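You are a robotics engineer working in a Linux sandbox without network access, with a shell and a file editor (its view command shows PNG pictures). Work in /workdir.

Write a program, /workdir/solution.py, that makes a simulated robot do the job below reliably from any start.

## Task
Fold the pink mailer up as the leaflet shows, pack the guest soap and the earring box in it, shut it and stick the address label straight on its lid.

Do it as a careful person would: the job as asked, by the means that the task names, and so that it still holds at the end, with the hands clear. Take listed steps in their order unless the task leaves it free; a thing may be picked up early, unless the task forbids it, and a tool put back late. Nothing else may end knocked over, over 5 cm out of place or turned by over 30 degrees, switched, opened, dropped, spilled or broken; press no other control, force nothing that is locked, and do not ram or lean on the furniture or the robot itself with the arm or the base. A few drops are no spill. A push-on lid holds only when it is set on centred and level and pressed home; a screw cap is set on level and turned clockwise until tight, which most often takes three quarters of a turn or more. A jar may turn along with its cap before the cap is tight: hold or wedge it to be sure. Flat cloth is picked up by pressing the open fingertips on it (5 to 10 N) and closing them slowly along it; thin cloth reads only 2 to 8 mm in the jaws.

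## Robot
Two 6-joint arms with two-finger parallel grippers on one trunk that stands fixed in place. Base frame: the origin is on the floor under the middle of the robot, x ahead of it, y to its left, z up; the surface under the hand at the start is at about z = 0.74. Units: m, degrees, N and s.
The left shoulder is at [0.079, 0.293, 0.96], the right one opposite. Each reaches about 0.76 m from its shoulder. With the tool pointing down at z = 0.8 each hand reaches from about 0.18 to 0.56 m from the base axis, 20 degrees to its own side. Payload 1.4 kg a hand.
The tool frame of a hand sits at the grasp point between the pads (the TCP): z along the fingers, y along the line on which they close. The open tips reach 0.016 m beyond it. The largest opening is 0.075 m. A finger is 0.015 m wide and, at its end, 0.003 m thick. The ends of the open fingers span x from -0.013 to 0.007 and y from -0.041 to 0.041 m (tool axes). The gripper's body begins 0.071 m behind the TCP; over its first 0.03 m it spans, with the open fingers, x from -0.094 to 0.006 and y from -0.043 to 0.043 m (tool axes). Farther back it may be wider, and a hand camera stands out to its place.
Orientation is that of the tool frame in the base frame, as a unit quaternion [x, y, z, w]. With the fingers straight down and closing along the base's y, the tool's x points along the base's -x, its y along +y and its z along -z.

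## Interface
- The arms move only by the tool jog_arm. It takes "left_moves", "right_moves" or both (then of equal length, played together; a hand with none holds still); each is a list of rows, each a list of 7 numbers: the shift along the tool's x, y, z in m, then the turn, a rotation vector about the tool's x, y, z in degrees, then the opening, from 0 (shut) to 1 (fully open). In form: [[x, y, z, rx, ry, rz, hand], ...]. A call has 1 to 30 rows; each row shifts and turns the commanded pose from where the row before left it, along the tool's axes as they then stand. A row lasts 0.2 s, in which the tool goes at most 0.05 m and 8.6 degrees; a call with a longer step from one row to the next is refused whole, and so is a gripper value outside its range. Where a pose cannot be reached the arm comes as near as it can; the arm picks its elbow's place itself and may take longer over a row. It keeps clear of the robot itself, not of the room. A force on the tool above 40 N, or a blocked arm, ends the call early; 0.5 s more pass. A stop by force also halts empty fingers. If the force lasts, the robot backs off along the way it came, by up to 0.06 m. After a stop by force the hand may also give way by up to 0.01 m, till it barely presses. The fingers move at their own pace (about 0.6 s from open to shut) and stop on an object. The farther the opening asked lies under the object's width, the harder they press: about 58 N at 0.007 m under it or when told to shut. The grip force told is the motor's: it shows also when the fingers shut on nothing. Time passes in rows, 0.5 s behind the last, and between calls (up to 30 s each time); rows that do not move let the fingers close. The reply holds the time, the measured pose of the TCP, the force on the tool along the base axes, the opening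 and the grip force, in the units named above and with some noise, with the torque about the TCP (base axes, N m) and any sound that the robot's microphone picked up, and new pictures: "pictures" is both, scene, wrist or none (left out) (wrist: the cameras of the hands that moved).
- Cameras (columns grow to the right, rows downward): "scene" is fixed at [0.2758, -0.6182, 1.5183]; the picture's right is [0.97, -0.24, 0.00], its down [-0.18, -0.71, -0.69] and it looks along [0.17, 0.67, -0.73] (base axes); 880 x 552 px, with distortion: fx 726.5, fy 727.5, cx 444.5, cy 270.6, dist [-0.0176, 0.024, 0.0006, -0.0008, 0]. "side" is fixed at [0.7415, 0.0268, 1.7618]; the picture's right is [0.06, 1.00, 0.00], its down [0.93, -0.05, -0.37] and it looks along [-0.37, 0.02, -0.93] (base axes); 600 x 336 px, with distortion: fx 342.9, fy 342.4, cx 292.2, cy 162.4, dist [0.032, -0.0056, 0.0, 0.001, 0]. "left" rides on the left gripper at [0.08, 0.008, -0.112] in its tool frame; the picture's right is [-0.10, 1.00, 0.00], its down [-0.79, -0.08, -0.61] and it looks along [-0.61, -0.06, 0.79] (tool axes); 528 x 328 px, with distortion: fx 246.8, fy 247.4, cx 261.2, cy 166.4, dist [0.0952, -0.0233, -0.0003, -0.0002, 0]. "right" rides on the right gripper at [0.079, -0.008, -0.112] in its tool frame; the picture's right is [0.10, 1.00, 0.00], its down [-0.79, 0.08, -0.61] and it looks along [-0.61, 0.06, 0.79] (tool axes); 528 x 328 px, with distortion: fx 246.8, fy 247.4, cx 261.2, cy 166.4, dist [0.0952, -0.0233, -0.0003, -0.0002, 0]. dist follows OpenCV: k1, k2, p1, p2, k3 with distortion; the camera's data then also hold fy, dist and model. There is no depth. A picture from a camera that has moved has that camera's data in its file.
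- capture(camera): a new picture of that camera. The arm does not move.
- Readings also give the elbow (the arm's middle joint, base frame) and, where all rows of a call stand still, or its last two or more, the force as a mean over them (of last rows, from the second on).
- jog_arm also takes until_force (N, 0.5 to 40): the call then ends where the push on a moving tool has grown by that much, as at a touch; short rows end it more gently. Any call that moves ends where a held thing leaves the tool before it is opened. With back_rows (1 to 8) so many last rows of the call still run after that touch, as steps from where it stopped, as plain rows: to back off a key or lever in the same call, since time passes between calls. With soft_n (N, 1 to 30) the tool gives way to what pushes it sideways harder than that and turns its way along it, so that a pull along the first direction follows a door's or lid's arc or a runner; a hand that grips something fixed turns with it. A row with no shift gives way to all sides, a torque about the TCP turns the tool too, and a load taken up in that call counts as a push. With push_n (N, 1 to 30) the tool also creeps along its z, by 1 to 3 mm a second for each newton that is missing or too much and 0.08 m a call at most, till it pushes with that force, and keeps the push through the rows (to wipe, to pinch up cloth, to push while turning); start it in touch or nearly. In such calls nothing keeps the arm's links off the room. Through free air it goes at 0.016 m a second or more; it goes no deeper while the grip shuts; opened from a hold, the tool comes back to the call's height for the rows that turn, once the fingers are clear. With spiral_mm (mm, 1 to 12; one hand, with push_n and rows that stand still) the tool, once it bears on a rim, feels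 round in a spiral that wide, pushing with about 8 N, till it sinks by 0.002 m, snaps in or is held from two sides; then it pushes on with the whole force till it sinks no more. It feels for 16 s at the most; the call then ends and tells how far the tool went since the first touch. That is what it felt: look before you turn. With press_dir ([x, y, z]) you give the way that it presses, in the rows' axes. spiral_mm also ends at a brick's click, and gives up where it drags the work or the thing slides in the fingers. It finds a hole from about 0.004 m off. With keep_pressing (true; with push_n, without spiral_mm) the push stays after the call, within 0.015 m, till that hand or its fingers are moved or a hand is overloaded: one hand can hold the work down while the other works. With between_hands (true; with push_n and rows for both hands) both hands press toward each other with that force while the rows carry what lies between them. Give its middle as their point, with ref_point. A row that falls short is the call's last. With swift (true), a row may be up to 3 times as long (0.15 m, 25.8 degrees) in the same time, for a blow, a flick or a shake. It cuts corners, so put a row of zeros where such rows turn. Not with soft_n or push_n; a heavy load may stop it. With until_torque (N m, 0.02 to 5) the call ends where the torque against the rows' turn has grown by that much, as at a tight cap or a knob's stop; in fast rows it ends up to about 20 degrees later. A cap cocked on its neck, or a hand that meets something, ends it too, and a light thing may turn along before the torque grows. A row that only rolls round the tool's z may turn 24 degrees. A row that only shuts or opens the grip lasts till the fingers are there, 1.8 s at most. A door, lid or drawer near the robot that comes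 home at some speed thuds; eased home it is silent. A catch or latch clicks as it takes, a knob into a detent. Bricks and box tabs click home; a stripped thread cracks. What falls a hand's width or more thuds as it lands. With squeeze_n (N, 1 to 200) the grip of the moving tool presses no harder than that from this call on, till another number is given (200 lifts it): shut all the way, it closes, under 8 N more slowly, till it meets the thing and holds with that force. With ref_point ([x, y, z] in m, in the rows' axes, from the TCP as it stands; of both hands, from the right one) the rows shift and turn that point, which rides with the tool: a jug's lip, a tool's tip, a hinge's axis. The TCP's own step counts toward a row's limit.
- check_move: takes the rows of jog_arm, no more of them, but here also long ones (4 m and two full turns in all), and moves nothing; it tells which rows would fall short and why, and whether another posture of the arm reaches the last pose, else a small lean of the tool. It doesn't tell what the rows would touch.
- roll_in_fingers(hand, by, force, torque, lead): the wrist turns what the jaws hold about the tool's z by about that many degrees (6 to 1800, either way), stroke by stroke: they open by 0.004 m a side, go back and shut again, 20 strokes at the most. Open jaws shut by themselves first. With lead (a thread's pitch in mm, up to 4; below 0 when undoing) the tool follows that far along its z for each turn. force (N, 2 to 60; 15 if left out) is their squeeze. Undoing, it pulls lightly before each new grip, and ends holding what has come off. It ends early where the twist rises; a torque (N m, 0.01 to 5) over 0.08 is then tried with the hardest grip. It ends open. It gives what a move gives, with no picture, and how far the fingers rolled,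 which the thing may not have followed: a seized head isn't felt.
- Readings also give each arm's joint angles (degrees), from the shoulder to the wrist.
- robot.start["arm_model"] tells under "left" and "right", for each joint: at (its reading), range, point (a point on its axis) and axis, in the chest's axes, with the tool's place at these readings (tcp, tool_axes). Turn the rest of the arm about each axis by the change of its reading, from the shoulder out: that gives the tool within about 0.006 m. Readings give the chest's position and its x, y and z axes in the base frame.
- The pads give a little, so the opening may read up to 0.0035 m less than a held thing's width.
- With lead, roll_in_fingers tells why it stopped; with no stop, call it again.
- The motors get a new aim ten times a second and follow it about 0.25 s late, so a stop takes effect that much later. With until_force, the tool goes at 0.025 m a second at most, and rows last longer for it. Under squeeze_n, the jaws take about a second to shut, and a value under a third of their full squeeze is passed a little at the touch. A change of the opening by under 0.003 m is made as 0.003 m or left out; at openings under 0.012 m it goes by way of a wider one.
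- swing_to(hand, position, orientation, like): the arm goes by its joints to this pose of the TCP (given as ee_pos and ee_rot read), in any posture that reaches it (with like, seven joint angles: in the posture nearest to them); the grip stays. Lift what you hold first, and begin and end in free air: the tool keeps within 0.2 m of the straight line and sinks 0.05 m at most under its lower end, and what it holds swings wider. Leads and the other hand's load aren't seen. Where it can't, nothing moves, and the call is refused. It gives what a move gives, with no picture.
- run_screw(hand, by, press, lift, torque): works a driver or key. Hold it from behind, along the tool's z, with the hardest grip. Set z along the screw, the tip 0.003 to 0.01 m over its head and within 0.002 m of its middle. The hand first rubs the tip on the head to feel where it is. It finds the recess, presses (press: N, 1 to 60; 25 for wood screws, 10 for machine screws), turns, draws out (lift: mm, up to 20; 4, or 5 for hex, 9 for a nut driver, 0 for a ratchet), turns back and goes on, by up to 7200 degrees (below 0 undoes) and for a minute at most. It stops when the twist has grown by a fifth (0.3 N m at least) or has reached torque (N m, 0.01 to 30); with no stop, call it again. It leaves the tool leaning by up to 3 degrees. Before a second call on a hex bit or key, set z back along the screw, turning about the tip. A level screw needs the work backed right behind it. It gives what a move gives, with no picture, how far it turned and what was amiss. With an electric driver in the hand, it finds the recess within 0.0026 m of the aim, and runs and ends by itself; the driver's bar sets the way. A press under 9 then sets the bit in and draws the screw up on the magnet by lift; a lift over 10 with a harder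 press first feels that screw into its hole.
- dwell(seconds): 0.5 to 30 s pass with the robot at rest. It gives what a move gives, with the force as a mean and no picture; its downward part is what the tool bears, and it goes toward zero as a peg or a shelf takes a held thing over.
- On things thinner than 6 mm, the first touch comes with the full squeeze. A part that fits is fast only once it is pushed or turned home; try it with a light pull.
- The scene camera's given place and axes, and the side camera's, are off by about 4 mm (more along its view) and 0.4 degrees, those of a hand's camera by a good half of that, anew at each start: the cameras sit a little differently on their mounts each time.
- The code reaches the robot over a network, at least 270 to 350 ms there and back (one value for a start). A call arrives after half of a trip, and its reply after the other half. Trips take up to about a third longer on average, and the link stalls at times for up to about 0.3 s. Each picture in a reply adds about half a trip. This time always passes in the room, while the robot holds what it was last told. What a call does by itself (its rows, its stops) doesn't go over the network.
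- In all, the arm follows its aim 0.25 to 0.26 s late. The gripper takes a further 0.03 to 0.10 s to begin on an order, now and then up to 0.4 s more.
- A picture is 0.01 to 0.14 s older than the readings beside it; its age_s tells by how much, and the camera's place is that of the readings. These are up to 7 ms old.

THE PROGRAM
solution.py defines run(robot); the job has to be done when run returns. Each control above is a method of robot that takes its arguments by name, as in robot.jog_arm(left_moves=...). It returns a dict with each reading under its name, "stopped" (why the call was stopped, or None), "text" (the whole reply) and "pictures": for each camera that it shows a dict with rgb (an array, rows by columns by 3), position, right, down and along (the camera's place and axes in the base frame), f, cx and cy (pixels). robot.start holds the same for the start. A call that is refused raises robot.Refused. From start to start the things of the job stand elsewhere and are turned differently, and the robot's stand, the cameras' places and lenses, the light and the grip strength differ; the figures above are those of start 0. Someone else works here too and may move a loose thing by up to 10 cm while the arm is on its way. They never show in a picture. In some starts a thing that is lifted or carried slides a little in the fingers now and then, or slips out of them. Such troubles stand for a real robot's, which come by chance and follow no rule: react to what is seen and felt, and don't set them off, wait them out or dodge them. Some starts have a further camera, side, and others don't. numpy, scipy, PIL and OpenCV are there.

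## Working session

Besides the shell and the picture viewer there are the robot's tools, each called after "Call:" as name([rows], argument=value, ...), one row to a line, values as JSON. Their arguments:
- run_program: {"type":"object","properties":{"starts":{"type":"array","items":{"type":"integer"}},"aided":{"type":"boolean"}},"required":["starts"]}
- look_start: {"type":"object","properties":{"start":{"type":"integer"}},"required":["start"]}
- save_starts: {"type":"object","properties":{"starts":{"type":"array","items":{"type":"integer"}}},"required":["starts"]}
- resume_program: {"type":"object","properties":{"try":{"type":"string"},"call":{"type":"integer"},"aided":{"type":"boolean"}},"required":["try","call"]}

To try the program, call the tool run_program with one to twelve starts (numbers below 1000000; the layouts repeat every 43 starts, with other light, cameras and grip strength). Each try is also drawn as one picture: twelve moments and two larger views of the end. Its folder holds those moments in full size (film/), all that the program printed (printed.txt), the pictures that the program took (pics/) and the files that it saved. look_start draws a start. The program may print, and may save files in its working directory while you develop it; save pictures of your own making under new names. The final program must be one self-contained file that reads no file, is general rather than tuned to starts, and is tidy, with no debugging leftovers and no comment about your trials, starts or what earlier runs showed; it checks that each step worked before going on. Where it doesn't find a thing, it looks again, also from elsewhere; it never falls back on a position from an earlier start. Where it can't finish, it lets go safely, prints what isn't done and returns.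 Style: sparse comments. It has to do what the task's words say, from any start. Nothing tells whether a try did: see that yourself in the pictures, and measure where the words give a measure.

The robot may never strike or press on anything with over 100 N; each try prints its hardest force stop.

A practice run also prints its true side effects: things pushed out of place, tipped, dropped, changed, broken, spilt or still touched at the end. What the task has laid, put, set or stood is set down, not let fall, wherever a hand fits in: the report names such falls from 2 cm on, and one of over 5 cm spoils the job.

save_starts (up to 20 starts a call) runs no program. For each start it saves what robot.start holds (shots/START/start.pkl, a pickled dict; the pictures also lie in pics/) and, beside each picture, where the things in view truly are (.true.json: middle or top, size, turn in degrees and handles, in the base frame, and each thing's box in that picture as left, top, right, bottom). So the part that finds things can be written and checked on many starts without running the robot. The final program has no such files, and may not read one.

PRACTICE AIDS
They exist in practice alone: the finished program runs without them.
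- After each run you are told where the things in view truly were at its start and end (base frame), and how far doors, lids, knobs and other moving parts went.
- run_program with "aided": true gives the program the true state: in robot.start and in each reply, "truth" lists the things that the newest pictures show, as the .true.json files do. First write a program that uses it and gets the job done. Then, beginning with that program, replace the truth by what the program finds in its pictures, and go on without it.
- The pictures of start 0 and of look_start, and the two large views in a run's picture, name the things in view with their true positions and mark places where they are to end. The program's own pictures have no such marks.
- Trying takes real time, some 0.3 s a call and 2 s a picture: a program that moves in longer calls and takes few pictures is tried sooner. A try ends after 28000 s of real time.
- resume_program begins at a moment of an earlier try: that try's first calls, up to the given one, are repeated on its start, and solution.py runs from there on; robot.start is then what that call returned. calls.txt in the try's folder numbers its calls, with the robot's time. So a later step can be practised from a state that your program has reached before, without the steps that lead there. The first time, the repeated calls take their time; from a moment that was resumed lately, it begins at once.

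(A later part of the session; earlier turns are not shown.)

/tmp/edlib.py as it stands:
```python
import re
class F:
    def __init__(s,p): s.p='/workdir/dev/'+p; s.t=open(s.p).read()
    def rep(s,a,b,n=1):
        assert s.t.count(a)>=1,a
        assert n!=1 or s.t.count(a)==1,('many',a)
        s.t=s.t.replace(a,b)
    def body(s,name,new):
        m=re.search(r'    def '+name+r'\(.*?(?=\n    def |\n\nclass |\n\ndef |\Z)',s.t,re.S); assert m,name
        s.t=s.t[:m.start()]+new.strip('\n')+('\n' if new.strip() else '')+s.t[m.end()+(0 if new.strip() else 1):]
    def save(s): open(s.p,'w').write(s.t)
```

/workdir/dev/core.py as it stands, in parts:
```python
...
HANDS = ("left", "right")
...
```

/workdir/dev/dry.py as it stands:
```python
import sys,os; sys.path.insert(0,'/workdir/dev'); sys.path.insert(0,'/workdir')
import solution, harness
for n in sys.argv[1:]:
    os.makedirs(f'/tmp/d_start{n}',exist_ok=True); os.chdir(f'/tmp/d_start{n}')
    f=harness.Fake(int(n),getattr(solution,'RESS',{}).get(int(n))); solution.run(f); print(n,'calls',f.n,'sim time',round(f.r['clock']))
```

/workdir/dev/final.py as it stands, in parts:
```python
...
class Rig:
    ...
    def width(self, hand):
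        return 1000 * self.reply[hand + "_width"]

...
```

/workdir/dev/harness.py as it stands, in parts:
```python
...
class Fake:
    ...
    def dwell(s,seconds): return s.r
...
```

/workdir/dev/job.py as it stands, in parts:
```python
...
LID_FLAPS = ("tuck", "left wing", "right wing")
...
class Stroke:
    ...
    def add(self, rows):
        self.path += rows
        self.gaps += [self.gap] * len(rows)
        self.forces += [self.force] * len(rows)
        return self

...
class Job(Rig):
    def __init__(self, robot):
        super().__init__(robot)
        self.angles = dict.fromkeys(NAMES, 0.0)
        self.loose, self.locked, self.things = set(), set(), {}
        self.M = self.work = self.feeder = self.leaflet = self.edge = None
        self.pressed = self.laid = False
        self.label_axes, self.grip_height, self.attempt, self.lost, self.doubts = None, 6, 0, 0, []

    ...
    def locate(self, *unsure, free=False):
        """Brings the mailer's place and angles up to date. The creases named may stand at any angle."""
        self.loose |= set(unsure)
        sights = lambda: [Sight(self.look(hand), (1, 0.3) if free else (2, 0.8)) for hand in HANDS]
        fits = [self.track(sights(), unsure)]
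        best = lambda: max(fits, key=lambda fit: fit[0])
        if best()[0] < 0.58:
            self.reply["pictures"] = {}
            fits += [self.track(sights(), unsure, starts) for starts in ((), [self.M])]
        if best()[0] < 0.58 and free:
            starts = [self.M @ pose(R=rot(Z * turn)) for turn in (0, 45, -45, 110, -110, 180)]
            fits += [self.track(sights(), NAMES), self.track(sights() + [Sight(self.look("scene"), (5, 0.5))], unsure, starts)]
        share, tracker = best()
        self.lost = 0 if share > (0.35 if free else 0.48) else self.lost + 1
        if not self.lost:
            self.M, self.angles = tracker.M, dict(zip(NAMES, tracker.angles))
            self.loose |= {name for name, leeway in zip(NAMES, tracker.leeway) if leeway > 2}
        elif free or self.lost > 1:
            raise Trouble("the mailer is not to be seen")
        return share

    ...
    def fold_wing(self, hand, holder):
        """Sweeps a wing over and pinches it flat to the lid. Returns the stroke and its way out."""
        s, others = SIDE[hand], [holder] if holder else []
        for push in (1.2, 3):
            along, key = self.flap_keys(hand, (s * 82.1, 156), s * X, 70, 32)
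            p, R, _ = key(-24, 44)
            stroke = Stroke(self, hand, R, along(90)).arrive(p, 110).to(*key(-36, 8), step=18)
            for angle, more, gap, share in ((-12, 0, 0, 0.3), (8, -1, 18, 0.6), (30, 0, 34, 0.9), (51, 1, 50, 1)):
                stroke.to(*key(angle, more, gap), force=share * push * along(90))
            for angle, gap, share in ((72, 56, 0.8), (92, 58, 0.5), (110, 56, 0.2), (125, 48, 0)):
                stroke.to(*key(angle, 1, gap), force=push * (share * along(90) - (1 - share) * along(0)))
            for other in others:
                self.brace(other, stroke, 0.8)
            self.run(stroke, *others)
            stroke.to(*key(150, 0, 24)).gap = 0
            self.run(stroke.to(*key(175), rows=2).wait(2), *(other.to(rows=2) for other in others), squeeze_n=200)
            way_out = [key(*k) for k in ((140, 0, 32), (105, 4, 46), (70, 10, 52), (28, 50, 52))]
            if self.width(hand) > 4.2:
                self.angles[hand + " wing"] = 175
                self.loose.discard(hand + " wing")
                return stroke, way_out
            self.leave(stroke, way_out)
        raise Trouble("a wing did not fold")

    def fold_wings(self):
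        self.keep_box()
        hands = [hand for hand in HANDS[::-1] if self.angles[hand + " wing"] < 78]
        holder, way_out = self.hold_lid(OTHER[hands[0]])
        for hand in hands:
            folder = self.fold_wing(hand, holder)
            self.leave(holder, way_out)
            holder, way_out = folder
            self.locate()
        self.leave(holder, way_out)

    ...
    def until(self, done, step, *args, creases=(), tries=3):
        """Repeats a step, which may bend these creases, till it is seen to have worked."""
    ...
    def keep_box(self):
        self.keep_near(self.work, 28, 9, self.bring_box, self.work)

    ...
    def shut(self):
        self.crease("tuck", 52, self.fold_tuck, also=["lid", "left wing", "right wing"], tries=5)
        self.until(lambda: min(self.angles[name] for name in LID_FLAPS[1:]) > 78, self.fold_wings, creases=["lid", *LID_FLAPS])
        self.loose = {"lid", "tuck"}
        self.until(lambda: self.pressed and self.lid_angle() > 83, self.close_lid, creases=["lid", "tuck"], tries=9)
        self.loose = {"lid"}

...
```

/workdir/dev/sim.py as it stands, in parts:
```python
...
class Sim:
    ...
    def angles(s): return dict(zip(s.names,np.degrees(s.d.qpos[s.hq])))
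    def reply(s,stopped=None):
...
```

View /workdir/out/a.png

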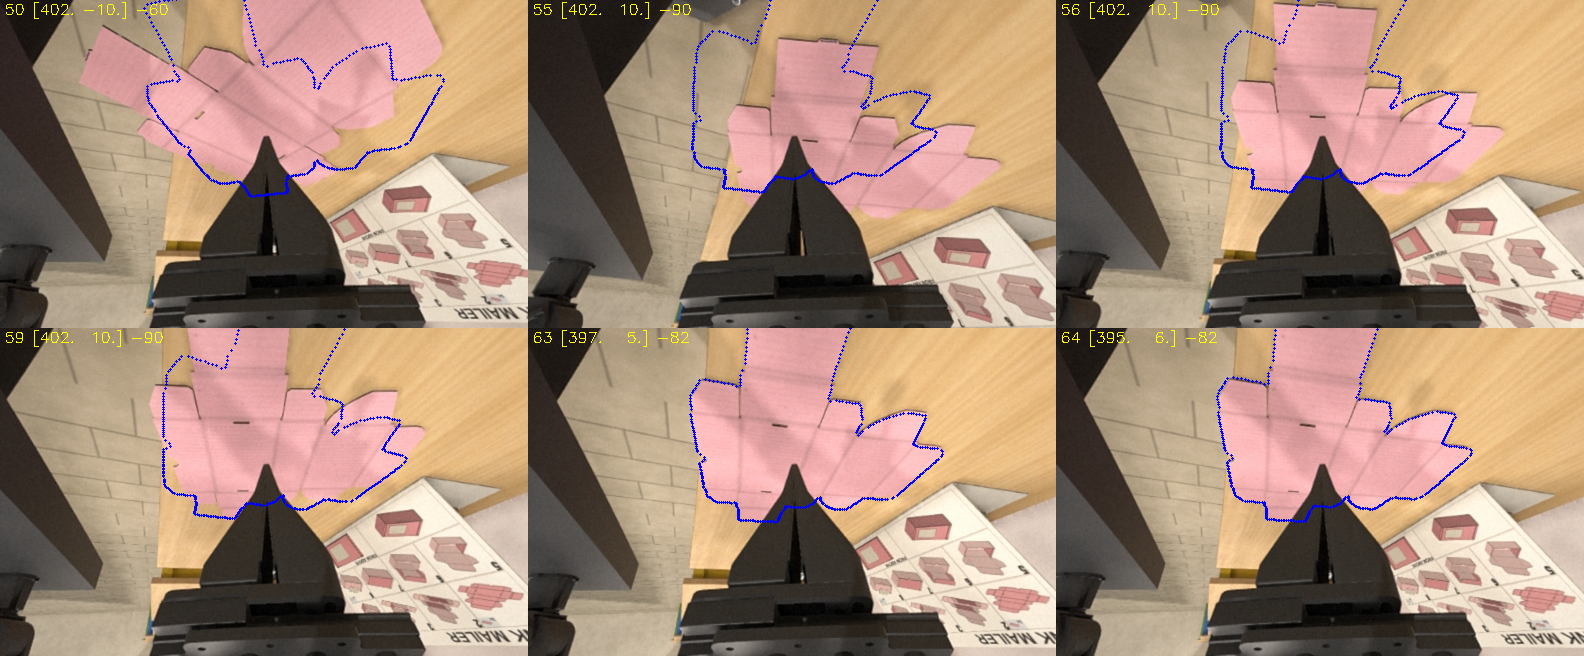

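```bash
cd /workdir; python3 - <<'E'
import sys; sys.path.insert(0,'/tmp')
from edlib import *
f=F('job.py')
f.rep('''            self.reply["pictures"] = {}
''','''            self.reply = self.robot.dwell(seconds=3)
''')
f.rep('''            if self.width(hand) > 4.2:
                self.angles[hand + " wing"] = 175
''','''            if self.width(hand) > 3.6:
                self.pinched.add(hand)
                self.angles[hand + " wing"] = 175
''')
f.rep('''    def fold_wings(self):
        self.keep_box()
        hands = [hand for hand in HANDS[::-1] if self.angles[hand + " wing"] < 78]
''','''    def open_wings(self):
        return [hand for hand in HANDS[::-1] if self.angles[hand + " wing"] < (50 if hand in self.pinched else 78)]

    def fold_wings(self):
        self.keep_box()
        hands = self.open_wings() or HANDS
''')
f.rep('''        self.until(lambda: min(self.angles[name] for name in LID_FLAPS[1:]) > 78, self.fold_wings, creases=["lid", *LID_FLAPS])
''','''        self.until(lambda: not self.open_wings(), self.fold_wings, creases=["lid", *LID_FLAPS])
        self.angles.update({"left wing": 100, "right wing": 100})
''')
f.rep('''        self.loose, self.locked, self.things = set(), set(), {}''','''        self.loose, self.locked, self.pinched, self.things = set(), set(), set(), {}''')
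f.save()
E
grep -h "fold_wing:76" runs/06*/log.txt runs/059*/log.txt | python3 -c "
import sys,re
out=[]
for l in sys.stdin:
    w=re.findall(r' w(\S+)',l); g=re.findall(r'([LR])Wg=(\d+)',l)
    if 'fold_wing:760' in l or 1: out.append((w,g))
print(' '.join(f\"{'/'.join(w)}:{','.join(a+b for a,b in g)}\" for w,g in out))" | cut -c1-2500; sed -n 1,24p dev/first.py | cut -c1-220; sed -n 47,110p dev/first.py | cut -c1-220; cat dev/sol_hybrid.py
```

```text
2.3/5.0:L2,R172 6.8/4.9:L172,R172 2.2/5.2:L1,R172 6.2/5.2:L172,R172 4.2:L102,R172 2.8:L102,R172 ing: 2.4/5.2:L2,R172 7.2/5.2:L172,R172 2.2/5.9:L2,R172 7.7/5.0:L172,R172 2.2/5.7:L1,R172 7.5/5.7:L172,R172 2.4/5.3:L3,R172 5.8/5.3:L172,R172 2.2/5.0:L1,R172 7.6/4.8:L172,R172 2.2/5.3:L1,R172 7.2/5.0:L172,R172 4.1:L101,R172 2.9:L101,R172 ing: 2.1/5.5:L1,R172 6.9/5.5:L172,R172 2.2/5.3:L1,R172 46.2/5.0:L126,R172 4.5:L75,R172 8.4/4.5:L172,R172
"dev top level: dry runs, and hybrid runs in which vision is logged against the truth"
import job,warnings; warnings.simplefilter("ignore")
from job import *
from harness import *
fake=lambda j:isinstance(j.robot.rb,Fake)
TRUE={'label':'address label'}
def true_state(t,A):
    c=1000*np.array(t['centre']); A=dict(A)
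    rock=t['tilt'] if t['tilt']>2 and c[2]>743.5 else 0; A['base']=rock
    if 'back' in A: A['back']-=rock
    return flat_pose(c[0],c[1],t['yaw'])@pose((0,-51.5*(1-cos(rock)),0)),A
class Dev:
    bias=np.eye(4); HELP=True
    def note(j,e):
        j.robot.say('TROUBLE',str(e)[:110],[f'{x.name}:{x.lineno}' for x in traceback.extract_tb(e.__traceback__)][1:5]); return e
    def truth(j,n):
        n=TRUE.get(n,n); t=j.robot.O.get(n) or common.load(startno()%43)[1][n]
        return j.bias@flat_pose(1000*t['centre'][0],1000*t['centre'][1],t['yaw'])@pose(R=rot(Z*90*(n=='guest soap')))
    def calibrate(j):
        ok=super().calibrate()
        if fake(j): return True
        t=j.robot.fresh.get('pink mailer')
        if t: j.bias=j.M@inv(true_state(t,{})[0]); j.robot.say('   calibrated',ok,'bias',offset(inv(true_state(t,{})[0])@j.M)[[0,1,2,5]],*[j.arms[h].error for h in HANDS])
        return ok
    def inside(j,name):
        d=(inv(j.M)@(j.things[name] if fake(j) else j.truth(name)))[:2,3]; true=tuple(d) if (abs(d)<(70,36)).all() else None
        if fake(j): return true
        r=super().inside(name)
        if j.HELP and (bool(r)!=bool(true) or r and np.linalg.norm(d-r)>9): j.robot.say('   inside HELPED',r,true); j.things[name]=turned_like(j.truth(name),j.M,name); return true
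        return r
    def label_fit(j):
        if fake(j): return (0,0,0)
        r=super().label_fit(); j.robot.say('   label fit',r and np.array(r),'true',offset(inv(j.M@LABEL_PLACE)@turned_like(j.truth('label'),j.M,'label'))[[0,1,5]]); return r
def spy(j):
    old=job.find_block
    def find(views,kind,size,base,centre,half,*a):
        if fake(j): return 0.9,(j.feeder if kind=='label' else j.things[kind])
        s,P=old(views,kind,size,base,centre,half,*a); T=j.truth(kind)
        j.robot.say(f'   find {kind.split()[-1]} {s:.2f}',np.round(offset(inv(T)@turned_like(P,T,kind))[[0,1,5]]).astype(int)); return s,P
    job.find_block=find
def faked(cls):
    "in dry runs the ops are taken to work"
    cls.sight=lambda *a,**k:True; cls.balance=lambda *a:0; cls.look=lambda j,h:View(j.robot.start['pictures']['scene'])
    cls.holds=lambda *a:1; cls.chase=lambda *a:0; cls.lag=lambda *a:0
    Stroke.rebase=lambda s,t=0:s; Stroke.stay=lambda s:0; Stroke.touched=lambda s,h:0; Stroke.reached=lambda s:s.p
    def wide(n,w):
        old=getattr(cls,n)
        def g(j,*a):
            j.width=lambda h:w(*a)
            try: return old(j,*a)
            finally: j.__dict__.pop('width',None)
        g.__name__=n; setattr(cls,n,g)
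    wide('put',lambda n,*a:SIZES[n][0]); wide('fold_wing',lambda *a:6); wide('shut_lid',lambda *a:30)
    ot=cls.take_label
    def tl(j,*R):
        Stroke.reached=lambda s:s.p+12*Z*(s.force[2]>8)
        try: return ot(j,*R)
        finally: Stroke.reached=lambda s:s.p
    cls.take_label=tl
    op=cls.pin_wall
    def pw(j,h):
        Stroke.reached=lambda s:s.p+5*Z
        try: return op(j,h)
        finally: Stroke.reached=lambda s:s.p
    cls.pin_wall=pw
    oh=cls.haul
    def haul(j,g,*S):
        keep=[(s.p,s.R) for s in S]; oh(j,g,*S)
        for s,k in zip(S,keep): s.p,s.R=k
    cls.haul=haul
    ol=cls.lock_side
    def lock(j,st,*a): ol(j,st,*a); j.locked.add(st.hand)
    cls.lock_side=lock
    of=cls.fold_front
    def ff(j,h): of(j,h); j.angles.update(base=15,back=0)
    ff.__name__='fold_front'; cls.fold_front=ff
STAGES=['prepare','arrange','make_creases','make_walls','fill','shut','label']
def script(j,frm=0,to=7):
    if fake(j) and not hasattr(type(j),'isfaked'): faked(type(j)); type(j).isfaked=1
    spy(j)
    fails=0
    for n in STAGES[frm:to]:
        j.robot.force=n in getattr(j,'FORCE',())
        while True:
            try:
                if fails and j.feeder is not None: j.clear(*j.loose)
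                getattr(j,n)(); break
            except Trouble as e:
import sys; sys.path.insert(0,'/workdir/dev')
from first import *
class J(Dev,Job): FORCE=('shut','label'); HELP=False
def run(robot): runjob(robot,J,script)
```

```bash
cd /workdir; export OMP_NUM_THREADS=1; cp dev/sol_hybrid.py solution.py; (python3 dev/dry.py 29 2>&1 | tail -4 & python3 dev/dry.py 30 2>&1 | tail -4; wait) | cut -c1-200
```

```text
call 184 clearance (22, 'rightbody', 'FEEDER', 0)
call 185 clearance (22, 'rightbody', 'FEEDER', 0)
call 186 clearance (22, 'rightbody', 'FEEDER', 0)
29 calls 189 sim time 578
call 18 clearance (18, 'righttip', 'LEAF', 7)
call 19 clearance (16, 'righttip', 'LEAF', 3)
30 calls 177 sim time 558
```

Call:
run_program(starts=[201,202,203,204,205,206,207,208,209,210,211,212], aided=true)

```text
start 201: the program ran to its end; ended at 808 s after 252 calls; force stops 0; side effects: none; picture: runs/061_start201/film.png
truly, at the start (base frame, m): pink mailer middle [0.415, 0.108, 0.741], turned 166.0 degrees; guest soap middle [0.341, 0.34, 0.749], turned 145.0 degrees; pink mailer inside top [0.414, 0.104, 0.743], turned 166.0 degrees; earring box middle [0.24, 0.342, 0.749], turned -66.0 degrees; address label middle [0.429, -0.306, 0.815], turned -84.0 degrees; pink mailer right front ear middle [0.326, 0.214, 0.741], turned to -0.0 degrees (shut 90.0, open 0.0); pink mailer right lid wing middle [0.274, -0.024, 0.741], turned to 0.0 degrees (shut 90.0, open 0.0); pink mailer right wall top middle [0.262, 0.147, 0.741], turned to -0.0 degrees (shut 90.0, open 0.0); pink mailer right outer wall middle [0.295, 0.139, 0.741], turned to -0.0 degrees (shut 90.0, open 0.0); pink mailer right inner wall middle [0.23, 0.155, 0.741], turned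 to -0.0 degrees (shut 90.0, open 0.0); pink mailer right back ear middle [0.286, 0.058, 0.741], turned to 0.0 degrees (shut 90.0, open 0.0); pink mailer lid middle [0.375, -0.049, 0.741], turned to -0.0 degrees (shut 90.0, open 0.0); pink mailer front wall middle [0.435, 0.187, 0.741], turned to 0.0 degrees (shut 90.0, open 0.0); pink mailer tuck flap middle [0.357, -0.124, 0.741], turned to -0.0 degrees (shut 90.0, open 0.0); pink mailer back wall middle [0.395, 0.028, 0.741], turned to -0.0 degrees (shut 90.0, open 0.0); pink mailer left lid wing middle [0.476, -0.075, 0.741], turned to 0.0 degrees (shut 90.0, open 0.0)
truly, at the end (base frame, m): pink mailer middle [0.422, 0.011, 0.741], turned -55.0 degrees; guest soap middle [0.395, 0.04, 0.752], turned -144.0 degrees; pink mailer inside top [0.425, 0.013, 0.743], turned -55.0 degrees; earring box middle [0.436, -0.013, 0.752], turned 34.0 degrees; address label middle [0.433, -0.005, 0.802], turned -55.0 degrees; pink mailer left wall top middle [0.37, 0.085, 0.803], turned to 81.6 degrees (shut 90.0, open 0.0); pink mailer left back ear middle [0.393, 0.101, 0.77], turned to 89.5 degrees (shut 90.0, open 0.0); pink mailer left outer wall middle [0.368, 0.087, 0.772], turned to 89.6 degrees (shut 90.0, open 0.0); pink mailer left inner wall middle [0.372, 0.082, 0.774], turned to 97.7 degrees (shut 90.0, open 0.0); pink mailer left lid wing middle [0.378, 0.075, 0.778], turned to 101.3 degrees (shut 90.0, open 0.0); pink mailer right wall top middle [0.474, -0.063, 0.802], turned to 93.6 degrees (shut 90.0, open 0.0); pink mailer left front ear middle [0.346, 0.068, 0.771], turned to 89.5 degrees (shut 90.0, open 0.0); pink mailer right front ear middle [0.45, -0.079, 0.771], turned to 89.5 degrees (shut 90.0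, open 0.0); pink mailer front wall middle [0.379, -0.019, 0.772], turned to 89.2 degrees (shut 90.0, open 0.0); pink mailer tuck flap middle [0.382, -0.017, 0.771], turned to 88.1 degrees (shut 90.0, open 0.0); pink mailer right lid wing middle [0.467, -0.051, 0.778], turned to 103.1 degrees (shut 90.0, open 0.0)
truly, parts that move: pink mailer right front ear turns from 90 (shut) to 0 (open) degrees: -0 at the start, -33.4 to 172 on the way, 89.5 at the end; pink mailer right lid wing turns from 90 (shut) to 0 (open) degrees: 0 at the start, 0 to 172 on the way, 103.1 at the end; pink mailer right wall top turns from 90 (shut) to 0 (open) degrees: -0 at the start, -0 to 98.7 on the way, 93.6 at the end; pink mailer right outer wall turns from 90 (shut) to 0 (open) degrees: -0 at the start, -0 to 90.4 on the way, 89.6 at the end; pink mailer right inner wall turns from 90 (shut) to 0 (open) degrees: -0 at the start, -0 to 111 on the way, 85.7 at the end; pink mailer right back ear turns from 90 (shut) to 0 (open) degrees: 0 at the start, 0 to 172 on the way, 89.5 at the end; pink mailer lid turns from 90 (shut) to 0 (open) degrees: -0 at the start, -2.4 to 91.5 on the way, 91.5 at the end; pink mailer front wall turns from 90 (shut) to 0 (open) degrees: 0 at the start, 0 to 148.2 on the way, 89.2 at the end

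start 202: the program ran to its end; ended at 900 s after 273 calls; force stops 0; side effects: none; picture: runs/061_start202/film.png
truly, at the start (base frame, m): pink mailer middle [0.277, -0.112, 0.741], turned -138.0 degrees; guest soap middle [0.338, 0.334, 0.749], turned 85.0 degrees; pink mailer inside top [0.28, -0.115, 0.743], turned -138.0 degrees; earring box middle [0.496, 0.115, 0.749], turned -86.0 degrees; address label middle [0.305, -0.491, 0.815], turned -66.0 degrees; pink mailer lid middle [0.385, -0.234, 0.741], turned to -0.0 degrees (shut 90.0, open 0.0); pink mailer right lid wing middle [0.307, -0.303, 0.741], turned to 0.0 degrees (shut 90.0, open 0.0); pink mailer left front ear middle [0.308, 0.023, 0.741], turned to -0.0 degrees (shut 90.0, open 0.0); pink mailer tuck flap middle [0.436, -0.291, 0.741], turned to -0.0 degrees (shut 90.0, open 0.0); pink mailer back wall middle [0.332, -0.173, 0.741], turned to -0.0 degrees (shut 90.0, open 0.0); pink mailer right back ear middle [0.247, -0.247, 0.741], turned to 0.0 degrees (shut 90.0, open 0.0); pink mailer left inner wall middle [0.42, 0.015, 0.741], turned to -0.0 degrees (shut 90.0, open 0.0); pink mailer left wall top middle [0.395, -0.007, 0.741], turned to -0.0 degrees (shut 90.0, open 0.0); pink mailer left outer wall middle [0.37, -0.03, 0.741], turned to -0.0 degrees (shut 90.0, open 0.0); pink mailer left lid wing middle [0.463, -0.164, 0.741], turned to 0.0 degrees (shut 90.0, open 0.0); label feeder middle [0.351, -0.47, 0.777], turned -66.0 degrees
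truly, at the end (base frame, m): pink mailer middle [0.427, -0.006, 0.741], turned -38.0 degrees; guest soap middle [0.394, 0.009, 0.752], turned 54.0 degrees; pink mailer inside top [0.43, -0.003, 0.743], turned -38.0 degrees; earring box middle [0.436, -0.027, 0.752], turned -34.0 degrees; address label middle [0.445, -0.017, 0.802], turned -38.0 degrees; pink mailer left lid wing middle [0.36, 0.046, 0.822], turned to -83.5 degrees (shut 90.0, open 0.0); pink mailer left wall top middle [0.356, 0.05, 0.803], turned to 83.3 degrees (shut 90.0, open 0.0); pink mailer left back ear middle [0.374, 0.072, 0.77], turned to 89.5 degrees (shut 90.0, open 0.0); pink mailer left outer wall middle [0.354, 0.052, 0.772], turned to 89.6 degrees (shut 90.0, open 0.0); pink mailer left inner wall middle [0.359, 0.048, 0.774], turned to 95.9 degrees (shut 90.0, open 0.0); pink mailer front wall middle [0.395, -0.047, 0.772], turned to 89.3 degrees (shut 90.0, open 0.0); pink mailer left front ear middle [0.338, 0.027, 0.771], turned to 89.5 degrees (shut 90.0, open 0.0); pink mailer tuck flap middle [0.397, -0.044, 0.771], turned to 88.1 degrees (shut 90.0, open 0.0); pink mailer right front ear middle [0.48, -0.085, 0.771], turned to 89.4 degrees (shut 90.0, open 0.0); pink mailer right wall top middle [0.498, -0.062, 0.802], turned to 93.6 degrees (shut 90.0, open 0.0); pink mailer lid middle [0.427, -0.005, 0.8], turned to 91.5 degrees (shut 90.0, open 0.0)
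truly, parts that move: pink mailer lid turns from 90 (shut) to 0 (open) degrees: -0 at the start, -3.9 to 91.5 on the way, 91.5 at the end; pink mailer right lid wing turns from 90 (shut) to 0 (open) degrees: 0 at the start, -0.8 to 172 on the way, 103.2 at the end; pink mailer left front ear turns from 90 (shut) to 0 (open) degrees: -0 at the start, -27.9 to 172 on the way, 89.5 at the end; pink mailer tuck flap turns from 90 (shut) to 0 (open) degrees: -0 at the start, -0 to 120.6 on the way, 88.1 at the end; pink mailer back wall turns from 90 (shut) to 0 (open) degrees: -0 at the start, -0.1 to 92.7 on the way, 91.2 at the end; pink mailer right back ear turns from 90 (shut) to 0 (open) degrees: 0 at the start, 0 to 172 on the way, 89.5 at the end; pink mailer left inner wall turns from 90 (shut) to 0 (open) degrees: -0 at the start, -0 to 110.4 on the way, 95.9 at the end; pink mailer left wall top turns from 90 (shut) to 0 (open) degrees: -0 at the start, -0.1 to 99.1 on the way, 83.3 at the end

start 203: the program ran to its end; ended at 1052 s after 332 calls; force stops 0; side effects: none; picture: runs/061_start203/film.png
truly, at the start (base frame, m): pink mailer middle [0.438, 0.01, 0.741], turned 134.0 degrees; guest soap middle [0.447, 0.247, 0.749], turned 175.0 degrees; pink mailer inside top [0.436, 0.007, 0.743], turned 134.0 degrees; earring box middle [0.397, 0.332, 0.749], turned 160.0 degrees; address label middle [0.417, -0.363, 0.815], turned -122.0 degrees; pink mailer lid middle [0.321, -0.103, 0.741], turned to -0.0 degrees (shut 90.0, open 0.0); pink mailer right wall top middle [0.329, 0.124, 0.741], turned to -0.0 degrees (shut 90.0, open 0.0); pink mailer right inner wall middle [0.306, 0.148, 0.741], turned to -0.0 degrees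 (shut 90.0, open 0.0); pink mailer right outer wall middle [0.353, 0.099, 0.741], turned to -0.0 degrees (shut 90.0, open 0.0); pink mailer right front ear middle [0.419, 0.147, 0.741], turned to -0.0 degrees (shut 90.0, open 0.0); pink mailer back wall middle [0.379, -0.047, 0.741], turned to -0.0 degrees (shut 90.0, open 0.0); pink mailer tuck flap middle [0.266, -0.156, 0.741], turned to -0.0 degrees (shut 90.0, open 0.0); pink mailer right lid wing middle [0.249, -0.027, 0.741], turned to 0.0 degrees (shut 90.0, open 0.0); pink mailer left lid wing middle [0.394, -0.178, 0.741], turned to 0.0 degrees (shut 90.0, open 0.0); pink mailer right back ear middle [0.302, 0.035, 0.741], turned to 0.0 degrees (shut 90.0, open 0.0); pink mailer left back ear middle [0.458, -0.127, 0.741], turned to 0.0 degrees (shut 90.0, open 0.0)
truly, at the end (base frame, m): pink mailer middle [0.442, 0.011, 0.741], turned -88.0 degrees; guest soap middle [0.437, 0.047, 0.752], turned -177.0 degrees; pink mailer inside top [0.446, 0.011, 0.743], turned -88.0 degrees; earring box middle [0.438, -0.013, 0.752], turned 180.0 degrees; address label middle [0.44, -0.013, 0.802], turned -88.0 degrees; pink mailer left wall top middle [0.44, 0.101, 0.803], turned to 83.4 degrees (shut 90.0, open 0.0); pink mailer right wall top middle [0.445, -0.08, 0.802], turned to 93.7 degrees (shut 90.0, open 0.0); pink mailer left front ear middle [0.41, 0.1, 0.771], turned to 89.4 degrees (shut 90.0, open 0.0); pink mailer right outer wall middle [0.445, -0.083, 0.772], turned to 89.6 degrees (shut 90.0, open 0.0); pink mailer left outer wall middle [0.44, 0.104, 0.772], turned to 89.6 degrees (shut 90.0, open 0.0); pink mailer left inner wall middle [0.44, 0.097, 0.774], turned to 95.9 degrees (shut 90.0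, open 0.0); pink mailer right inner wall middle [0.444, -0.076, 0.772], turned to 85.6 degrees (shut 90.0, open 0.0); pink mailer right lid wing middle [0.445, -0.066, 0.778], turned to 103.2 degrees (shut 90.0, open 0.0); pink mailer left lid wing middle [0.441, 0.088, 0.778], turned to 101.1 degrees (shut 90.0, open 0.0); pink mailer right back ear middle [0.473, -0.079, 0.77], turned to 89.5 degrees (shut 90.0, open 0.0); pink mailer left back ear middle [0.468, 0.101, 0.77], turned to 89.5 degrees (shut 90.0, open 0.0)
truly, parts that move: pink mailer lid turns from 90 (shut) to 0 (open) degrees: -0 at the start, -3.7 to 91.5 on the way, 91.5 at the end; pink mailer right wall top turns from 90 (shut) to 0 (open) degrees: -0 at the start, -0 to 99.2 on the way, 93.7 at the end; pink mailer right inner wall turns from 90 (shut) to 0 (open) degrees: -0 at the start, -0 to 111.5 on the way, 85.6 at the end; pink mailer right outer wall turns from 90 (shut) to 0 (open) degrees: -0 at the start, -0.3 to 90.5 on the way, 89.6 at the end; pink mailer right front ear turns from 90 (shut) to 0 (open) degrees: -0 at the start, -27.9 to 172 on the way, 89.4 at the end; pink mailer back wall turns from 90 (shut) to 0 (open) degrees: -0 at the start, -0 to 91.3 on the way, 91.2 at the end; pink mailer tuck flap turns from 90 (shut) to 0 (open) degrees: -0 at the start, -0 to 118.8 on the way, 88.1 at the end; pink mailer right lid wing turns from 90 (shut) to 0 (open) degrees: 0 at the start, -1.7 to 172 on the way, 103.2 at the end

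start 204: the program ran to its end; ended at 755 s after 231 calls; force stops 0; side effects: none; picture: runs/061_start204/film.png
truly, at the start (base frame, m): pink mailer middle [0.441, -0.026, 0.741], turned -118.0 degrees; guest soap middle [0.623, 0.189, 0.749], turned 33.0 degrees; pink mailer inside top [0.445, -0.028, 0.743], turned -118.0 degrees; earring box middle [0.634, 0.374, 0.749], turned 133.0 degrees; address label middle [0.568, -0.314, 0.815], turned -115.0 degrees; pink mailer right front ear middle [0.317, -0.087, 0.741], turned to -0.0 degrees (shut 90.0, open 0.0); pink mailer right outer wall middle [0.382, -0.135, 0.741], turned to -0.0 degrees (shut 90.0, open 0.0); pink mailer right wall top middle [0.366, -0.165, 0.741], turned to -0.0 degrees (shut 90.0, open 0.0); pink mailer right inner wall middle [0.351, -0.194, 0.741], turned to -0.0 degrees (shut 90.0, open 0.0); pink mailer front wall middle [0.369, 0.013, 0.741], turned to 0.0 degrees (shut 90.0, open 0.0); pink mailer right back ear middle [0.459, -0.164, 0.741], turned to 0.0 degrees (shut 90.0, open 0.0); pink mailer back wall middle [0.514, -0.065, 0.741], turned to -0.0 degrees (shut 90.0, open 0.0); pink mailer right lid wing middle [0.535, -0.195, 0.741], turned to 0.0 degrees (shut 90.0, open 0.0); pink mailer left front ear middle [0.424, 0.111, 0.741], turned to -0.0 degrees (shut 90.0, open 0.0); pink mailer left outer wall middle [0.5, 0.083, 0.741], turned to -0.0 degrees (shut 90.0, open 0.0); pink mailer lid middle [0.584, -0.104, 0.741], turned to -0.0 degrees (shut 90.0, open 0.0)
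truly, at the end (base frame, m): pink mailer middle [0.431, 0.008, 0.741], turned -95.0 degrees; guest soap middle [0.436, 0.044, 0.752], turned -5.0 degrees; pink mailer inside top [0.435, 0.007, 0.743], turned -95.0 degrees; earring box middle [0.428, -0.021, 0.752], turned 175.0 degrees; address label middle [0.422, -0.017, 0.802], turned -96.0 degrees; pink mailer right wall top middle [0.423, -0.082, 0.802], turned to 94.1 degrees (shut 90.0, open 0.0); pink mailer left wall top middle [0.44, 0.097, 0.803], turned to 82.3 degrees (shut 90.0, open 0.0); pink mailer right front ear middle [0.394, -0.079, 0.771], turned to 89.5 degrees (shut 90.0, open 0.0); pink mailer left front ear middle [0.411, 0.1, 0.771], turned to 89.5 degrees (shut 90.0, open 0.0); pink mailer right outer wall middle [0.422, -0.086, 0.772], turned to 89.6 degrees (shut 90.0, open 0.0); pink mailer right inner wall middle [0.423, -0.078, 0.772], turned to 85.3 degrees (shut 90.0, open 0.0); pink mailer right lid wing middle [0.425, -0.069, 0.778], turned to 103.2 degrees (shut 90.0, open 0.0); pink mailer left outer wall middle [0.44, 0.101, 0.772], turned to 89.6 degrees (shut 90.0, open 0.0); pink mailer left inner wall middle [0.44, 0.094, 0.774], turned to 97.0 degrees (shut 90.0, open 0.0); pink mailer left lid wing middle [0.44, 0.085, 0.778], turned to 101.4 degrees (shut 90.0, open 0.0); pink mailer left back ear middle [0.468, 0.095, 0.77], turned to 89.5 degrees (shut 90.0, open 0.0)
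truly, parts that move: pink mailer right front ear turns from 90 (shut) to 0 (open) degrees: -0 at the start, -17.3 to 172 on the way, 89.5 at the end; pink mailer right outer wall turns from 90 (shut) to 0 (open) degrees: -0 at the start, -0 to 90.4 on the way, 89.6 at the end; pink mailer right wall top turns from 90 (shut) to 0 (open) degrees: -0 at the start, -0.1 to 99.1 on the way, 94.1 at the end; pink mailer right inner wall turns from 90 (shut) to 0 (open) degrees: -0 at the start, -0 to 109.4 on the way, 85.3 at the end; pink mailer front wall turns from 90 (shut) to 0 (open) degrees: 0 at the start, 0 to 142.5 on the way, 89.3 at the end; pink mailer right back ear turns from 90 (shut) to 0 (open) degrees: 0 at the start, 0 to 172 on the way, 89.5 at the end; pink mailer back wall turns from 90 (shut) to 0 (open) degrees: -0 at the start, -0 to 91.8 on the way, 91.2 at the end; pink mailer right lid wing turns from 90 (shut) to 0 (open) degrees: 0 at the start, -0.1 to 172 on the way, 103.2 at the end

start 205: the program ran to its end; ended at 1802 s after 564 calls; force stops 0; side effects: none; picture: runs/061_start205/film.png
truly, at the start (base frame, m): pink mailer middle [0.454, -0.019, 0.741], turned -108.0 degrees; guest soap middle [0.618, 0.146, 0.749], turned 142.0 degrees; pink mailer inside top [0.458, -0.02, 0.743], turned -108.0 degrees; earring box middle [0.434, 0.263, 0.749], turned 1.0 degrees; address label middle [0.415, -0.459, 0.815], turned -81.0 degrees; pink mailer left front ear middle [0.412, 0.113, 0.741], turned to -0.0 degrees (shut 90.0, open 0.0); pink mailer front wall middle [0.377, 0.006, 0.741], turned to 0.0 degrees (shut 90.0, open 0.0); pink mailer right front ear middle [0.343, -0.101, 0.741], turned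 to -0.0 degrees (shut 90.0, open 0.0); pink mailer right inner wall middle [0.396, -0.201, 0.741], turned to -0.0 degrees (shut 90.0, open 0.0); pink mailer right wall top middle [0.406, -0.169, 0.741], turned to -0.0 degrees (shut 90.0, open 0.0); pink mailer right outer wall middle [0.416, -0.137, 0.741], turned to -0.0 degrees (shut 90.0, open 0.0); pink mailer left outer wall middle [0.493, 0.099, 0.741], turned to -0.0 degrees (shut 90.0, open 0.0); pink mailer left wall top middle [0.503, 0.131, 0.741], turned to -0.0 degrees (shut 90.0, open 0.0); pink mailer left inner wall middle [0.513, 0.163, 0.741], turned to -0.0 degrees (shut 90.0, open 0.0); pink mailer right back ear middle [0.497, -0.151, 0.741], turned to 0.0 degrees (shut 90.0, open 0.0); pink mailer left back ear middle [0.566, 0.063, 0.741], turned to 0.0 degrees (shut 90.0, open 0.0)
truly, at the end (base frame, m): pink mailer middle [0.396, 0.028, 0.741], turned -89.0 degrees; guest soap middle [0.38, 0.089, 0.752], turned -179.0 degrees; pink mailer inside top [0.4, 0.028, 0.743], turned -89.0 degrees; earring box middle [0.371, 0.03, 0.752], turned 1.0 degrees; address label middle [0.415, -0.459, 0.815], turned -81.0 degrees; pink mailer left lid wing middle [0.423, 0.122, 0.851], turned to 57.6 degrees (shut 90.0, open 0.0); pink mailer right lid wing middle [0.422, -0.049, 0.851], turned to 102.9 degrees (shut 90.0, open 0.0); pink mailer left wall top middle [0.395, 0.118, 0.802], turned to 94.7 degrees (shut 90.0, open 0.0); pink mailer right wall top middle [0.397, -0.063, 0.802], turned to 94.5 degrees (shut 90.0, open 0.0); pink mailer right front ear middle [0.368, -0.063, 0.771], turned to 89.5 degrees (shut 90.0, open 0.0); pink mailer left front ear middle [0.366, 0.117, 0.771], turned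 to 89.5 degrees (shut 90.0, open 0.0); pink mailer tuck flap middle [0.416, 0.028, 0.914], turned to 59.5 degrees (shut 90.0, open 0.0); pink mailer left outer wall middle [0.395, 0.121, 0.772], turned to 89.6 degrees (shut 90.0, open 0.0); pink mailer right outer wall middle [0.397, -0.066, 0.772], turned to 89.6 degrees (shut 90.0, open 0.0); pink mailer right inner wall middle [0.397, -0.059, 0.772], turned to 84.8 degrees (shut 90.0, open 0.0); pink mailer left inner wall middle [0.395, 0.114, 0.772], turned to 84.6 degrees (shut 90.0, open 0.0)
truly, parts that move: pink mailer left front ear turns from 90 (shut) to 0 (open) degrees: -0 at the start, -17.5 to 172 on the way, 89.5 at the end; pink mailer front wall turns from 90 (shut) to 0 (open) degrees: 0 at the start, 0 to 142.6 on the way, 89.7 at the end; pink mailer right front ear turns from 90 (shut) to 0 (open) degrees: -0 at the start, -17.5 to 172 on the way, 89.5 at the end; pink mailer right inner wall turns from 90 (shut) to 0 (open) degrees: -0 at the start, -0 to 110.5 on the way, 84.8 at the end; pink mailer right wall top turns from 90 (shut) to 0 (open) degrees: -0 at the start, -0 to 99.3 on the way, 94.5 at the end; pink mailer right outer wall turns from 90 (shut) to 0 (open) degrees: -0 at the start, -0 to 90.5 on the way, 89.6 at the end; pink mailer left outer wall turns from 90 (shut) to 0 (open) degrees: -0 at the start, -0 to 90.4 on the way, 89.6 at the end; pink mailer left wall top turns from 90 (shut) to 0 (open) degrees: -0 at the start, -0.1 to 97.9 on the way, 94.7 at the end

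start 206: the program ran to its end; ended at 1041 s after 341 calls; force stops 0; side effects: none; picture: runs/061_start206/film.png
truly, at the start (base frame, m): pink mailer middle [0.402, -0.063, 0.741], turned 66.0 degrees; guest soap middle [0.458, 0.283, 0.749], turned 144.0 degrees; pink mailer inside top [0.399, -0.061, 0.743], turned 66.0 degrees; earring box middle [0.566, 0.23, 0.749], turned -142.0 degrees; address label middle [0.377, -0.353, 0.815], turned -105.0 degrees; pink mailer left back ear middle [0.283, -0.132, 0.741], turned to 0.0 degrees (shut 90.0, open 0.0); pink mailer left outer wall middle [0.351, -0.176, 0.741], turned to -0.0 degrees (shut 90.0, open 0.0); pink mailer left wall top middle [0.337, -0.206, 0.741], turned to -0.0 degrees (shut 90.0, open 0.0); pink mailer back wall middle [0.328, -0.029, 0.741], turned to -0.0 degrees (shut 90.0, open 0.0); pink mailer right lid wing middle [0.297, 0.099, 0.741], turned to 0.0 degrees (shut 90.0, open 0.0); pink mailer left lid wing middle [0.211, -0.09, 0.741], turned to 0.0 degrees (shut 90.0, open 0.0); pink mailer right back ear middle [0.375, 0.073, 0.741], turned to 0.0 degrees (shut 90.0, open 0.0); pink mailer left inner wall middle [0.324, -0.236, 0.741], turned to -0.0 degrees (shut 90.0, open 0.0); pink mailer lid middle [0.254, 0.004, 0.741], turned to -0.0 degrees (shut 90.0, open 0.0); pink mailer left front ear middle [0.429, -0.198, 0.741], turned to -0.0 degrees (shut 90.0, open 0.0); pink mailer right inner wall middle [0.481, 0.111, 0.741], turned to -0.0 degrees (shut 90.0, open 0.0)
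truly, at the end (base frame, m): pink mailer middle [0.459, -0.006, 0.741], turned -62.0 degrees; guest soap middle [0.446, 0.027, 0.752], turned -150.0 degrees; pink mailer inside top [0.463, -0.004, 0.743], turned -62.0 degrees; earring box middle [0.472, -0.031, 0.752], turned -59.0 degrees; address label middle [0.461, -0.034, 0.801], turned -65.0 degrees; pink mailer left wall top middle [0.416, 0.073, 0.803], turned to 83.7 degrees (shut 90.0, open 0.0); pink mailer left outer wall middle [0.415, 0.076, 0.772], turned to 89.6 degrees (shut 90.0, open 0.0); pink mailer left back ear middle [0.441, 0.087, 0.77], turned to 89.5 degrees (shut 90.0, open 0.0); pink mailer left inner wall middle [0.418, 0.07, 0.774], turned to 95.6 degrees (shut 90.0, open 0.0); pink mailer left lid wing middle [0.424, 0.063, 0.778], turned to 101.3 degrees (shut 90.0, open 0.0); pink mailer left front ear middle [0.391, 0.059, 0.771], turned to 89.4 degrees (shut 90.0, open 0.0); pink mailer right wall top middle [0.502, -0.086, 0.802], turned to 93.1 degrees (shut 90.0, open 0.0); pink mailer right front ear middle [0.476, -0.099, 0.771], turned to 89.6 degrees (shut 90.0, open 0.0); pink mailer right lid wing middle [0.497, -0.073, 0.778], turned to 103.0 degrees (shut 90.0, open 0.0); pink mailer right outer wall middle [0.503, -0.089, 0.772], turned to 89.6 degrees (shut 90.0, open 0.0); pink mailer right inner wall middle [0.5, -0.082, 0.772], turned to 86.2 degrees (shut 90.0, open 0.0)
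truly, parts that move: pink mailer left back ear turns from 90 (shut) to 0 (open) degrees: 0 at the start, 0 to 172 on the way, 89.5 at the end; pink mailer left outer wall turns from 90 (shut) to 0 (open) degrees: -0 at the start, -0.1 to 90.4 on the way, 89.6 at the end; pink mailer left wall top turns from 90 (shut) to 0 (open) degrees: -0 at the start, -0 to 99.2 on the way, 83.7 at the end; pink mailer back wall turns from 90 (shut) to 0 (open) degrees: -0 at the start, -0 to 92.8 on the way, 91.2 at the end; pink mailer right lid wing turns from 90 (shut) to 0 (open) degrees: 0 at the start, -1.2 to 172 on the way, 103 at the end; pink mailer left lid wing turns from 90 (shut) to 0 (open) degrees: 0 at the start, 0 to 172 on the way, 101.3 at the end; pink mailer right back ear turns from 90 (shut) to 0 (open) degrees: 0 at the start, 0 to 172 on the way, 89.5 at the end; pink mailer left inner wall turns from 90 (shut) to 0 (open) degrees: -0 at the start, -0 to 110.4 on the way, 95.6 at the end

start 207: the program ran to its end; ended at 949 s after 301 calls; force stops 2, the hardest at 40 N; side effects: none; picture: runs/061_start207/film.png
truly, at the start (base frame, m): pink mailer middle [0.441, 0.026, 0.741], turned 149.0 degrees; guest soap middle [0.435, 0.448, 0.749], turned -122.0 degrees; pink mailer inside top [0.439, 0.023, 0.743], turned 149.0 degrees; earring box middle [0.356, 0.27, 0.749], turned -102.0 degrees; address label middle [0.523, -0.294, 0.815], turned -83.0 degrees; pink mailer lid middle [0.358, -0.113, 0.741], turned to -0.0 degrees (shut 90.0, open 0.0); pink mailer right lid wing middle [0.269, -0.06, 0.741], turned to 0.0 degrees (shut 90.0, open 0.0); pink mailer back wall middle [0.399, -0.044, 0.741], turned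 to -0.0 degrees (shut 90.0, open 0.0); pink mailer right back ear middle [0.304, 0.015, 0.741], turned to 0.0 degrees (shut 90.0, open 0.0); pink mailer tuck flap middle [0.319, -0.179, 0.741], turned to -0.0 degrees (shut 90.0, open 0.0); pink mailer left lid wing middle [0.448, -0.166, 0.741], turned to 0.0 degrees (shut 90.0, open 0.0); pink mailer right front ear middle [0.386, 0.153, 0.741], turned to -0.0 degrees (shut 90.0, open 0.0); pink mailer right outer wall middle [0.335, 0.09, 0.741], turned to -0.0 degrees (shut 90.0, open 0.0); pink mailer right inner wall middle [0.277, 0.124, 0.741], turned to -0.0 degrees (shut 90.0, open 0.0); pink mailer left back ear middle [0.497, -0.1, 0.741], turned to 0.0 degrees (shut 90.0, open 0.0); pink mailer right wall top middle [0.306, 0.107, 0.741], turned to -0.0 degrees (shut 90.0, open 0.0)
truly, at the end (base frame, m): pink mailer middle [0.409, 0.006, 0.741], turned -42.0 degrees; guest soap middle [0.378, 0.029, 0.752], turned -130.0 degrees; pink mailer inside top [0.412, 0.009, 0.743], turned -42.0 degrees; earring box middle [0.429, -0.011, 0.752], turned 48.0 degrees; address label middle [0.425, -0.008, 0.802], turned -43.0 degrees; pink mailer left wall top middle [0.342, 0.066, 0.803], turned to 83.3 degrees (shut 90.0, open 0.0); pink mailer left back ear middle [0.361, 0.087, 0.77], turned to 89.5 degrees (shut 90.0, open 0.0); pink mailer left outer wall middle [0.339, 0.068, 0.772], turned to 89.6 degrees (shut 90.0, open 0.0); pink mailer left lid wing middle [0.352, 0.059, 0.778], turned to 101.0 degrees (shut 90.0, open 0.0); pink mailer left inner wall middle [0.344, 0.063, 0.774], turned to 95.9 degrees (shut 90.0, open 0.0); pink mailer front wall middle [0.375, -0.033, 0.772], turned to 89.2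 degrees (shut 90.0, open 0.0); pink mailer tuck flap middle [0.377, -0.031, 0.771], turned to 88.1 degrees (shut 90.0, open 0.0); pink mailer left front ear middle [0.322, 0.044, 0.771], turned to 89.5 degrees (shut 90.0, open 0.0); pink mailer right wall top middle [0.476, -0.054, 0.802], turned to 93.2 degrees (shut 90.0, open 0.0); pink mailer right front ear middle [0.457, -0.076, 0.771], turned to 89.6 degrees (shut 90.0, open 0.0); pink mailer lid middle [0.409, 0.006, 0.8], turned to 91.5 degrees (shut 90.0, open 0.0)
truly, parts that move: pink mailer lid turns from 90 (shut) to 0 (open) degrees: -0 at the start, -16 to 91.5 on the way, 91.5 at the end; pink mailer right lid wing turns from 90 (shut) to 0 (open) degrees: 0 at the start, -0.8 to 172 on the way, 102.9 at the end; pink mailer back wall turns from 90 (shut) to 0 (open) degrees: -0 at the start, -0 to 92.5 on the way, 91.2 at the end; pink mailer right back ear turns from 90 (shut) to 0 (open) degrees: 0 at the start, 0 to 172 on the way, 89.5 at the end; pink mailer tuck flap turns from 90 (shut) to 0 (open) degrees: -0 at the start, -0 to 118.7 on the way, 88.1 at the end; pink mailer left lid wing turns from 90 (shut) to 0 (open) degrees: 0 at the start, 0 to 172 on the way, 101 at the end; pink mailer right front ear turns from 90 (shut) to 0 (open) degrees: -0 at the start, -22 to 172 on the way, 89.6 at the end; pink mailer right outer wall turns from 90 (shut) to 0 (open) degrees: -0 at the start, -0 to 90.5 on the way, 89.6 at the end

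start 208: the program ran to its end; ended at 874 s after 296 calls; force stops 0; side effects: order label is still touched; picture: runs/061_start208/film.png
truly, at the start (base frame, m): pink mailer middle [0.528, -0.051, 0.741], turned 89.0 degrees; guest soap middle [0.411, 0.32, 0.749], turned -67.0 degrees; pink mailer inside top [0.524, -0.051, 0.743], turned 89.0 degrees; earring box middle [0.518, 0.415, 0.749], turned 90.0 degrees; address label middle [0.464, -0.361, 0.815], turned -124.0 degrees; pink mailer right lid wing middle [0.367, 0.056, 0.741], turned to 0.0 degrees (shut 90.0, open 0.0); pink mailer right back ear middle [0.45, 0.063, 0.741], turned to 0.0 degrees (shut 90.0, open 0.0); pink mailer right inner wall middle [0.531, 0.14, 0.741], turned to -0.0 degrees (shut 90.0, open 0.0); pink mailer right wall top middle [0.531, 0.107, 0.741], turned to -0.0 degrees (shut 90.0, open 0.0); label feeder middle [0.506, -0.389, 0.777], turned -124.0 degrees; pink mailer right outer wall middle [0.53, 0.073, 0.741], turned to -0.0 degrees (shut 90.0, open 0.0); pink mailer lid middle [0.366, -0.048, 0.741], turned to -0.0 degrees (shut 90.0, open 0.0); pink mailer tuck flap middle [0.289, -0.047, 0.741], turned to -0.0 degrees (shut 90.0, open 0.0); pink mailer back wall middle [0.446, -0.05, 0.741], turned to -0.0 degrees (shut 90.0, open 0.0); pink mailer right front ear middle [0.611, 0.06, 0.741], turned to -0.0 degrees (shut 90.0, open 0.0); pink mailer left lid wing middle [0.364, -0.153, 0.741], turned to 0.0 degrees (shut 90.0, open 0.0)
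truly, at the end (base frame, m): pink mailer middle [0.444, -0.001, 0.742], turned -97.0 degrees; guest soap middle [0.447, 0.038, 0.752], turned -6.0 degrees; pink mailer inside top [0.448, -0.001, 0.743], turned -97.0 degrees; earring box middle [0.445, -0.029, 0.752], turned 83.0 degrees; address label middle [0.369, -0.188, 0.899], turned -90.0 degrees; pink mailer right wall top middle [0.433, -0.09, 0.802], turned to 94.8 degrees (shut 90.0, open 0.0); pink mailer left wall top middle [0.454, 0.089, 0.803], turned to 81.8 degrees (shut 90.0, open 0.0); pink mailer right front ear middle [0.404, -0.087, 0.771], turned to 89.4 degrees (shut 90.0, open 0.0); pink mailer right outer wall middle [0.433, -0.093, 0.772], turned to 89.6 degrees (shut 90.0, open 0.0); pink mailer left front ear middle [0.425, 0.092, 0.771], turned to 89.4 degrees (shut 90.0, open 0.0); pink mailer right inner wall middle [0.434, -0.086, 0.772], turned to 84.5 degrees (shut 90.0, open 0.0); pink mailer right lid wing middle [0.436, -0.077, 0.778], turned to 103.2 degrees (shut 90.0, open 0.0); pink mailer left outer wall middle [0.454, 0.092, 0.772], turned to 89.6 degrees (shut 90.0, open 0.0); pink mailer left inner wall middle [0.454, 0.085, 0.774], turned to 97.4 degrees (shut 90.0, open 0.0); pink mailer right back ear middle [0.461, -0.093, 0.77], turned to 89.5 degrees (shut 90.0, open 0.0); pink mailer left lid wing middle [0.454, 0.076, 0.778], turned to 101.0 degrees (shut 90.0, open 0.0)
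truly, parts that move: pink mailer right lid wing turns from 90 (shut) to 0 (open) degrees: 0 at the start, -0.2 to 172 on the way, 103.2 at the end; pink mailer right back ear turns from 90 (shut) to 0 (open) degrees: 0 at the start, 0 to 172 on the way, 89.5 at the end; pink mailer right inner wall turns from 90 (shut) to 0 (open) degrees: -0 at the start, -0 to 111.5 on the way, 84.5 at the end; pink mailer right wall top turns from 90 (shut) to 0 (open) degrees: -0 at the start, -0.1 to 98.9 on the way, 94.8 at the end; pink mailer right outer wall turns from 90 (shut) to 0 (open) degrees: -0 at the start, -0 to 90.4 on the way, 89.6 at the end; pink mailer lid turns from 90 (shut) to 0 (open) degrees: -0 at the start, -3.2 to 91.5 on the way, 91.5 at the end; pink mailer tuck flap turns from 90 (shut) to 0 (open) degrees: -0 at the start, -0 to 121.8 on the way, 88.1 at the end; pink mailer back wall turns from 90 (shut) to 0 (open) degrees: -0 at the start, -0 to 91.7 on the way, 91.2 at the end

start 209: the program ran to its end; ended at 897 s after 279 calls; force stops 0; side effects: none; picture: runs/061_start209/film.png
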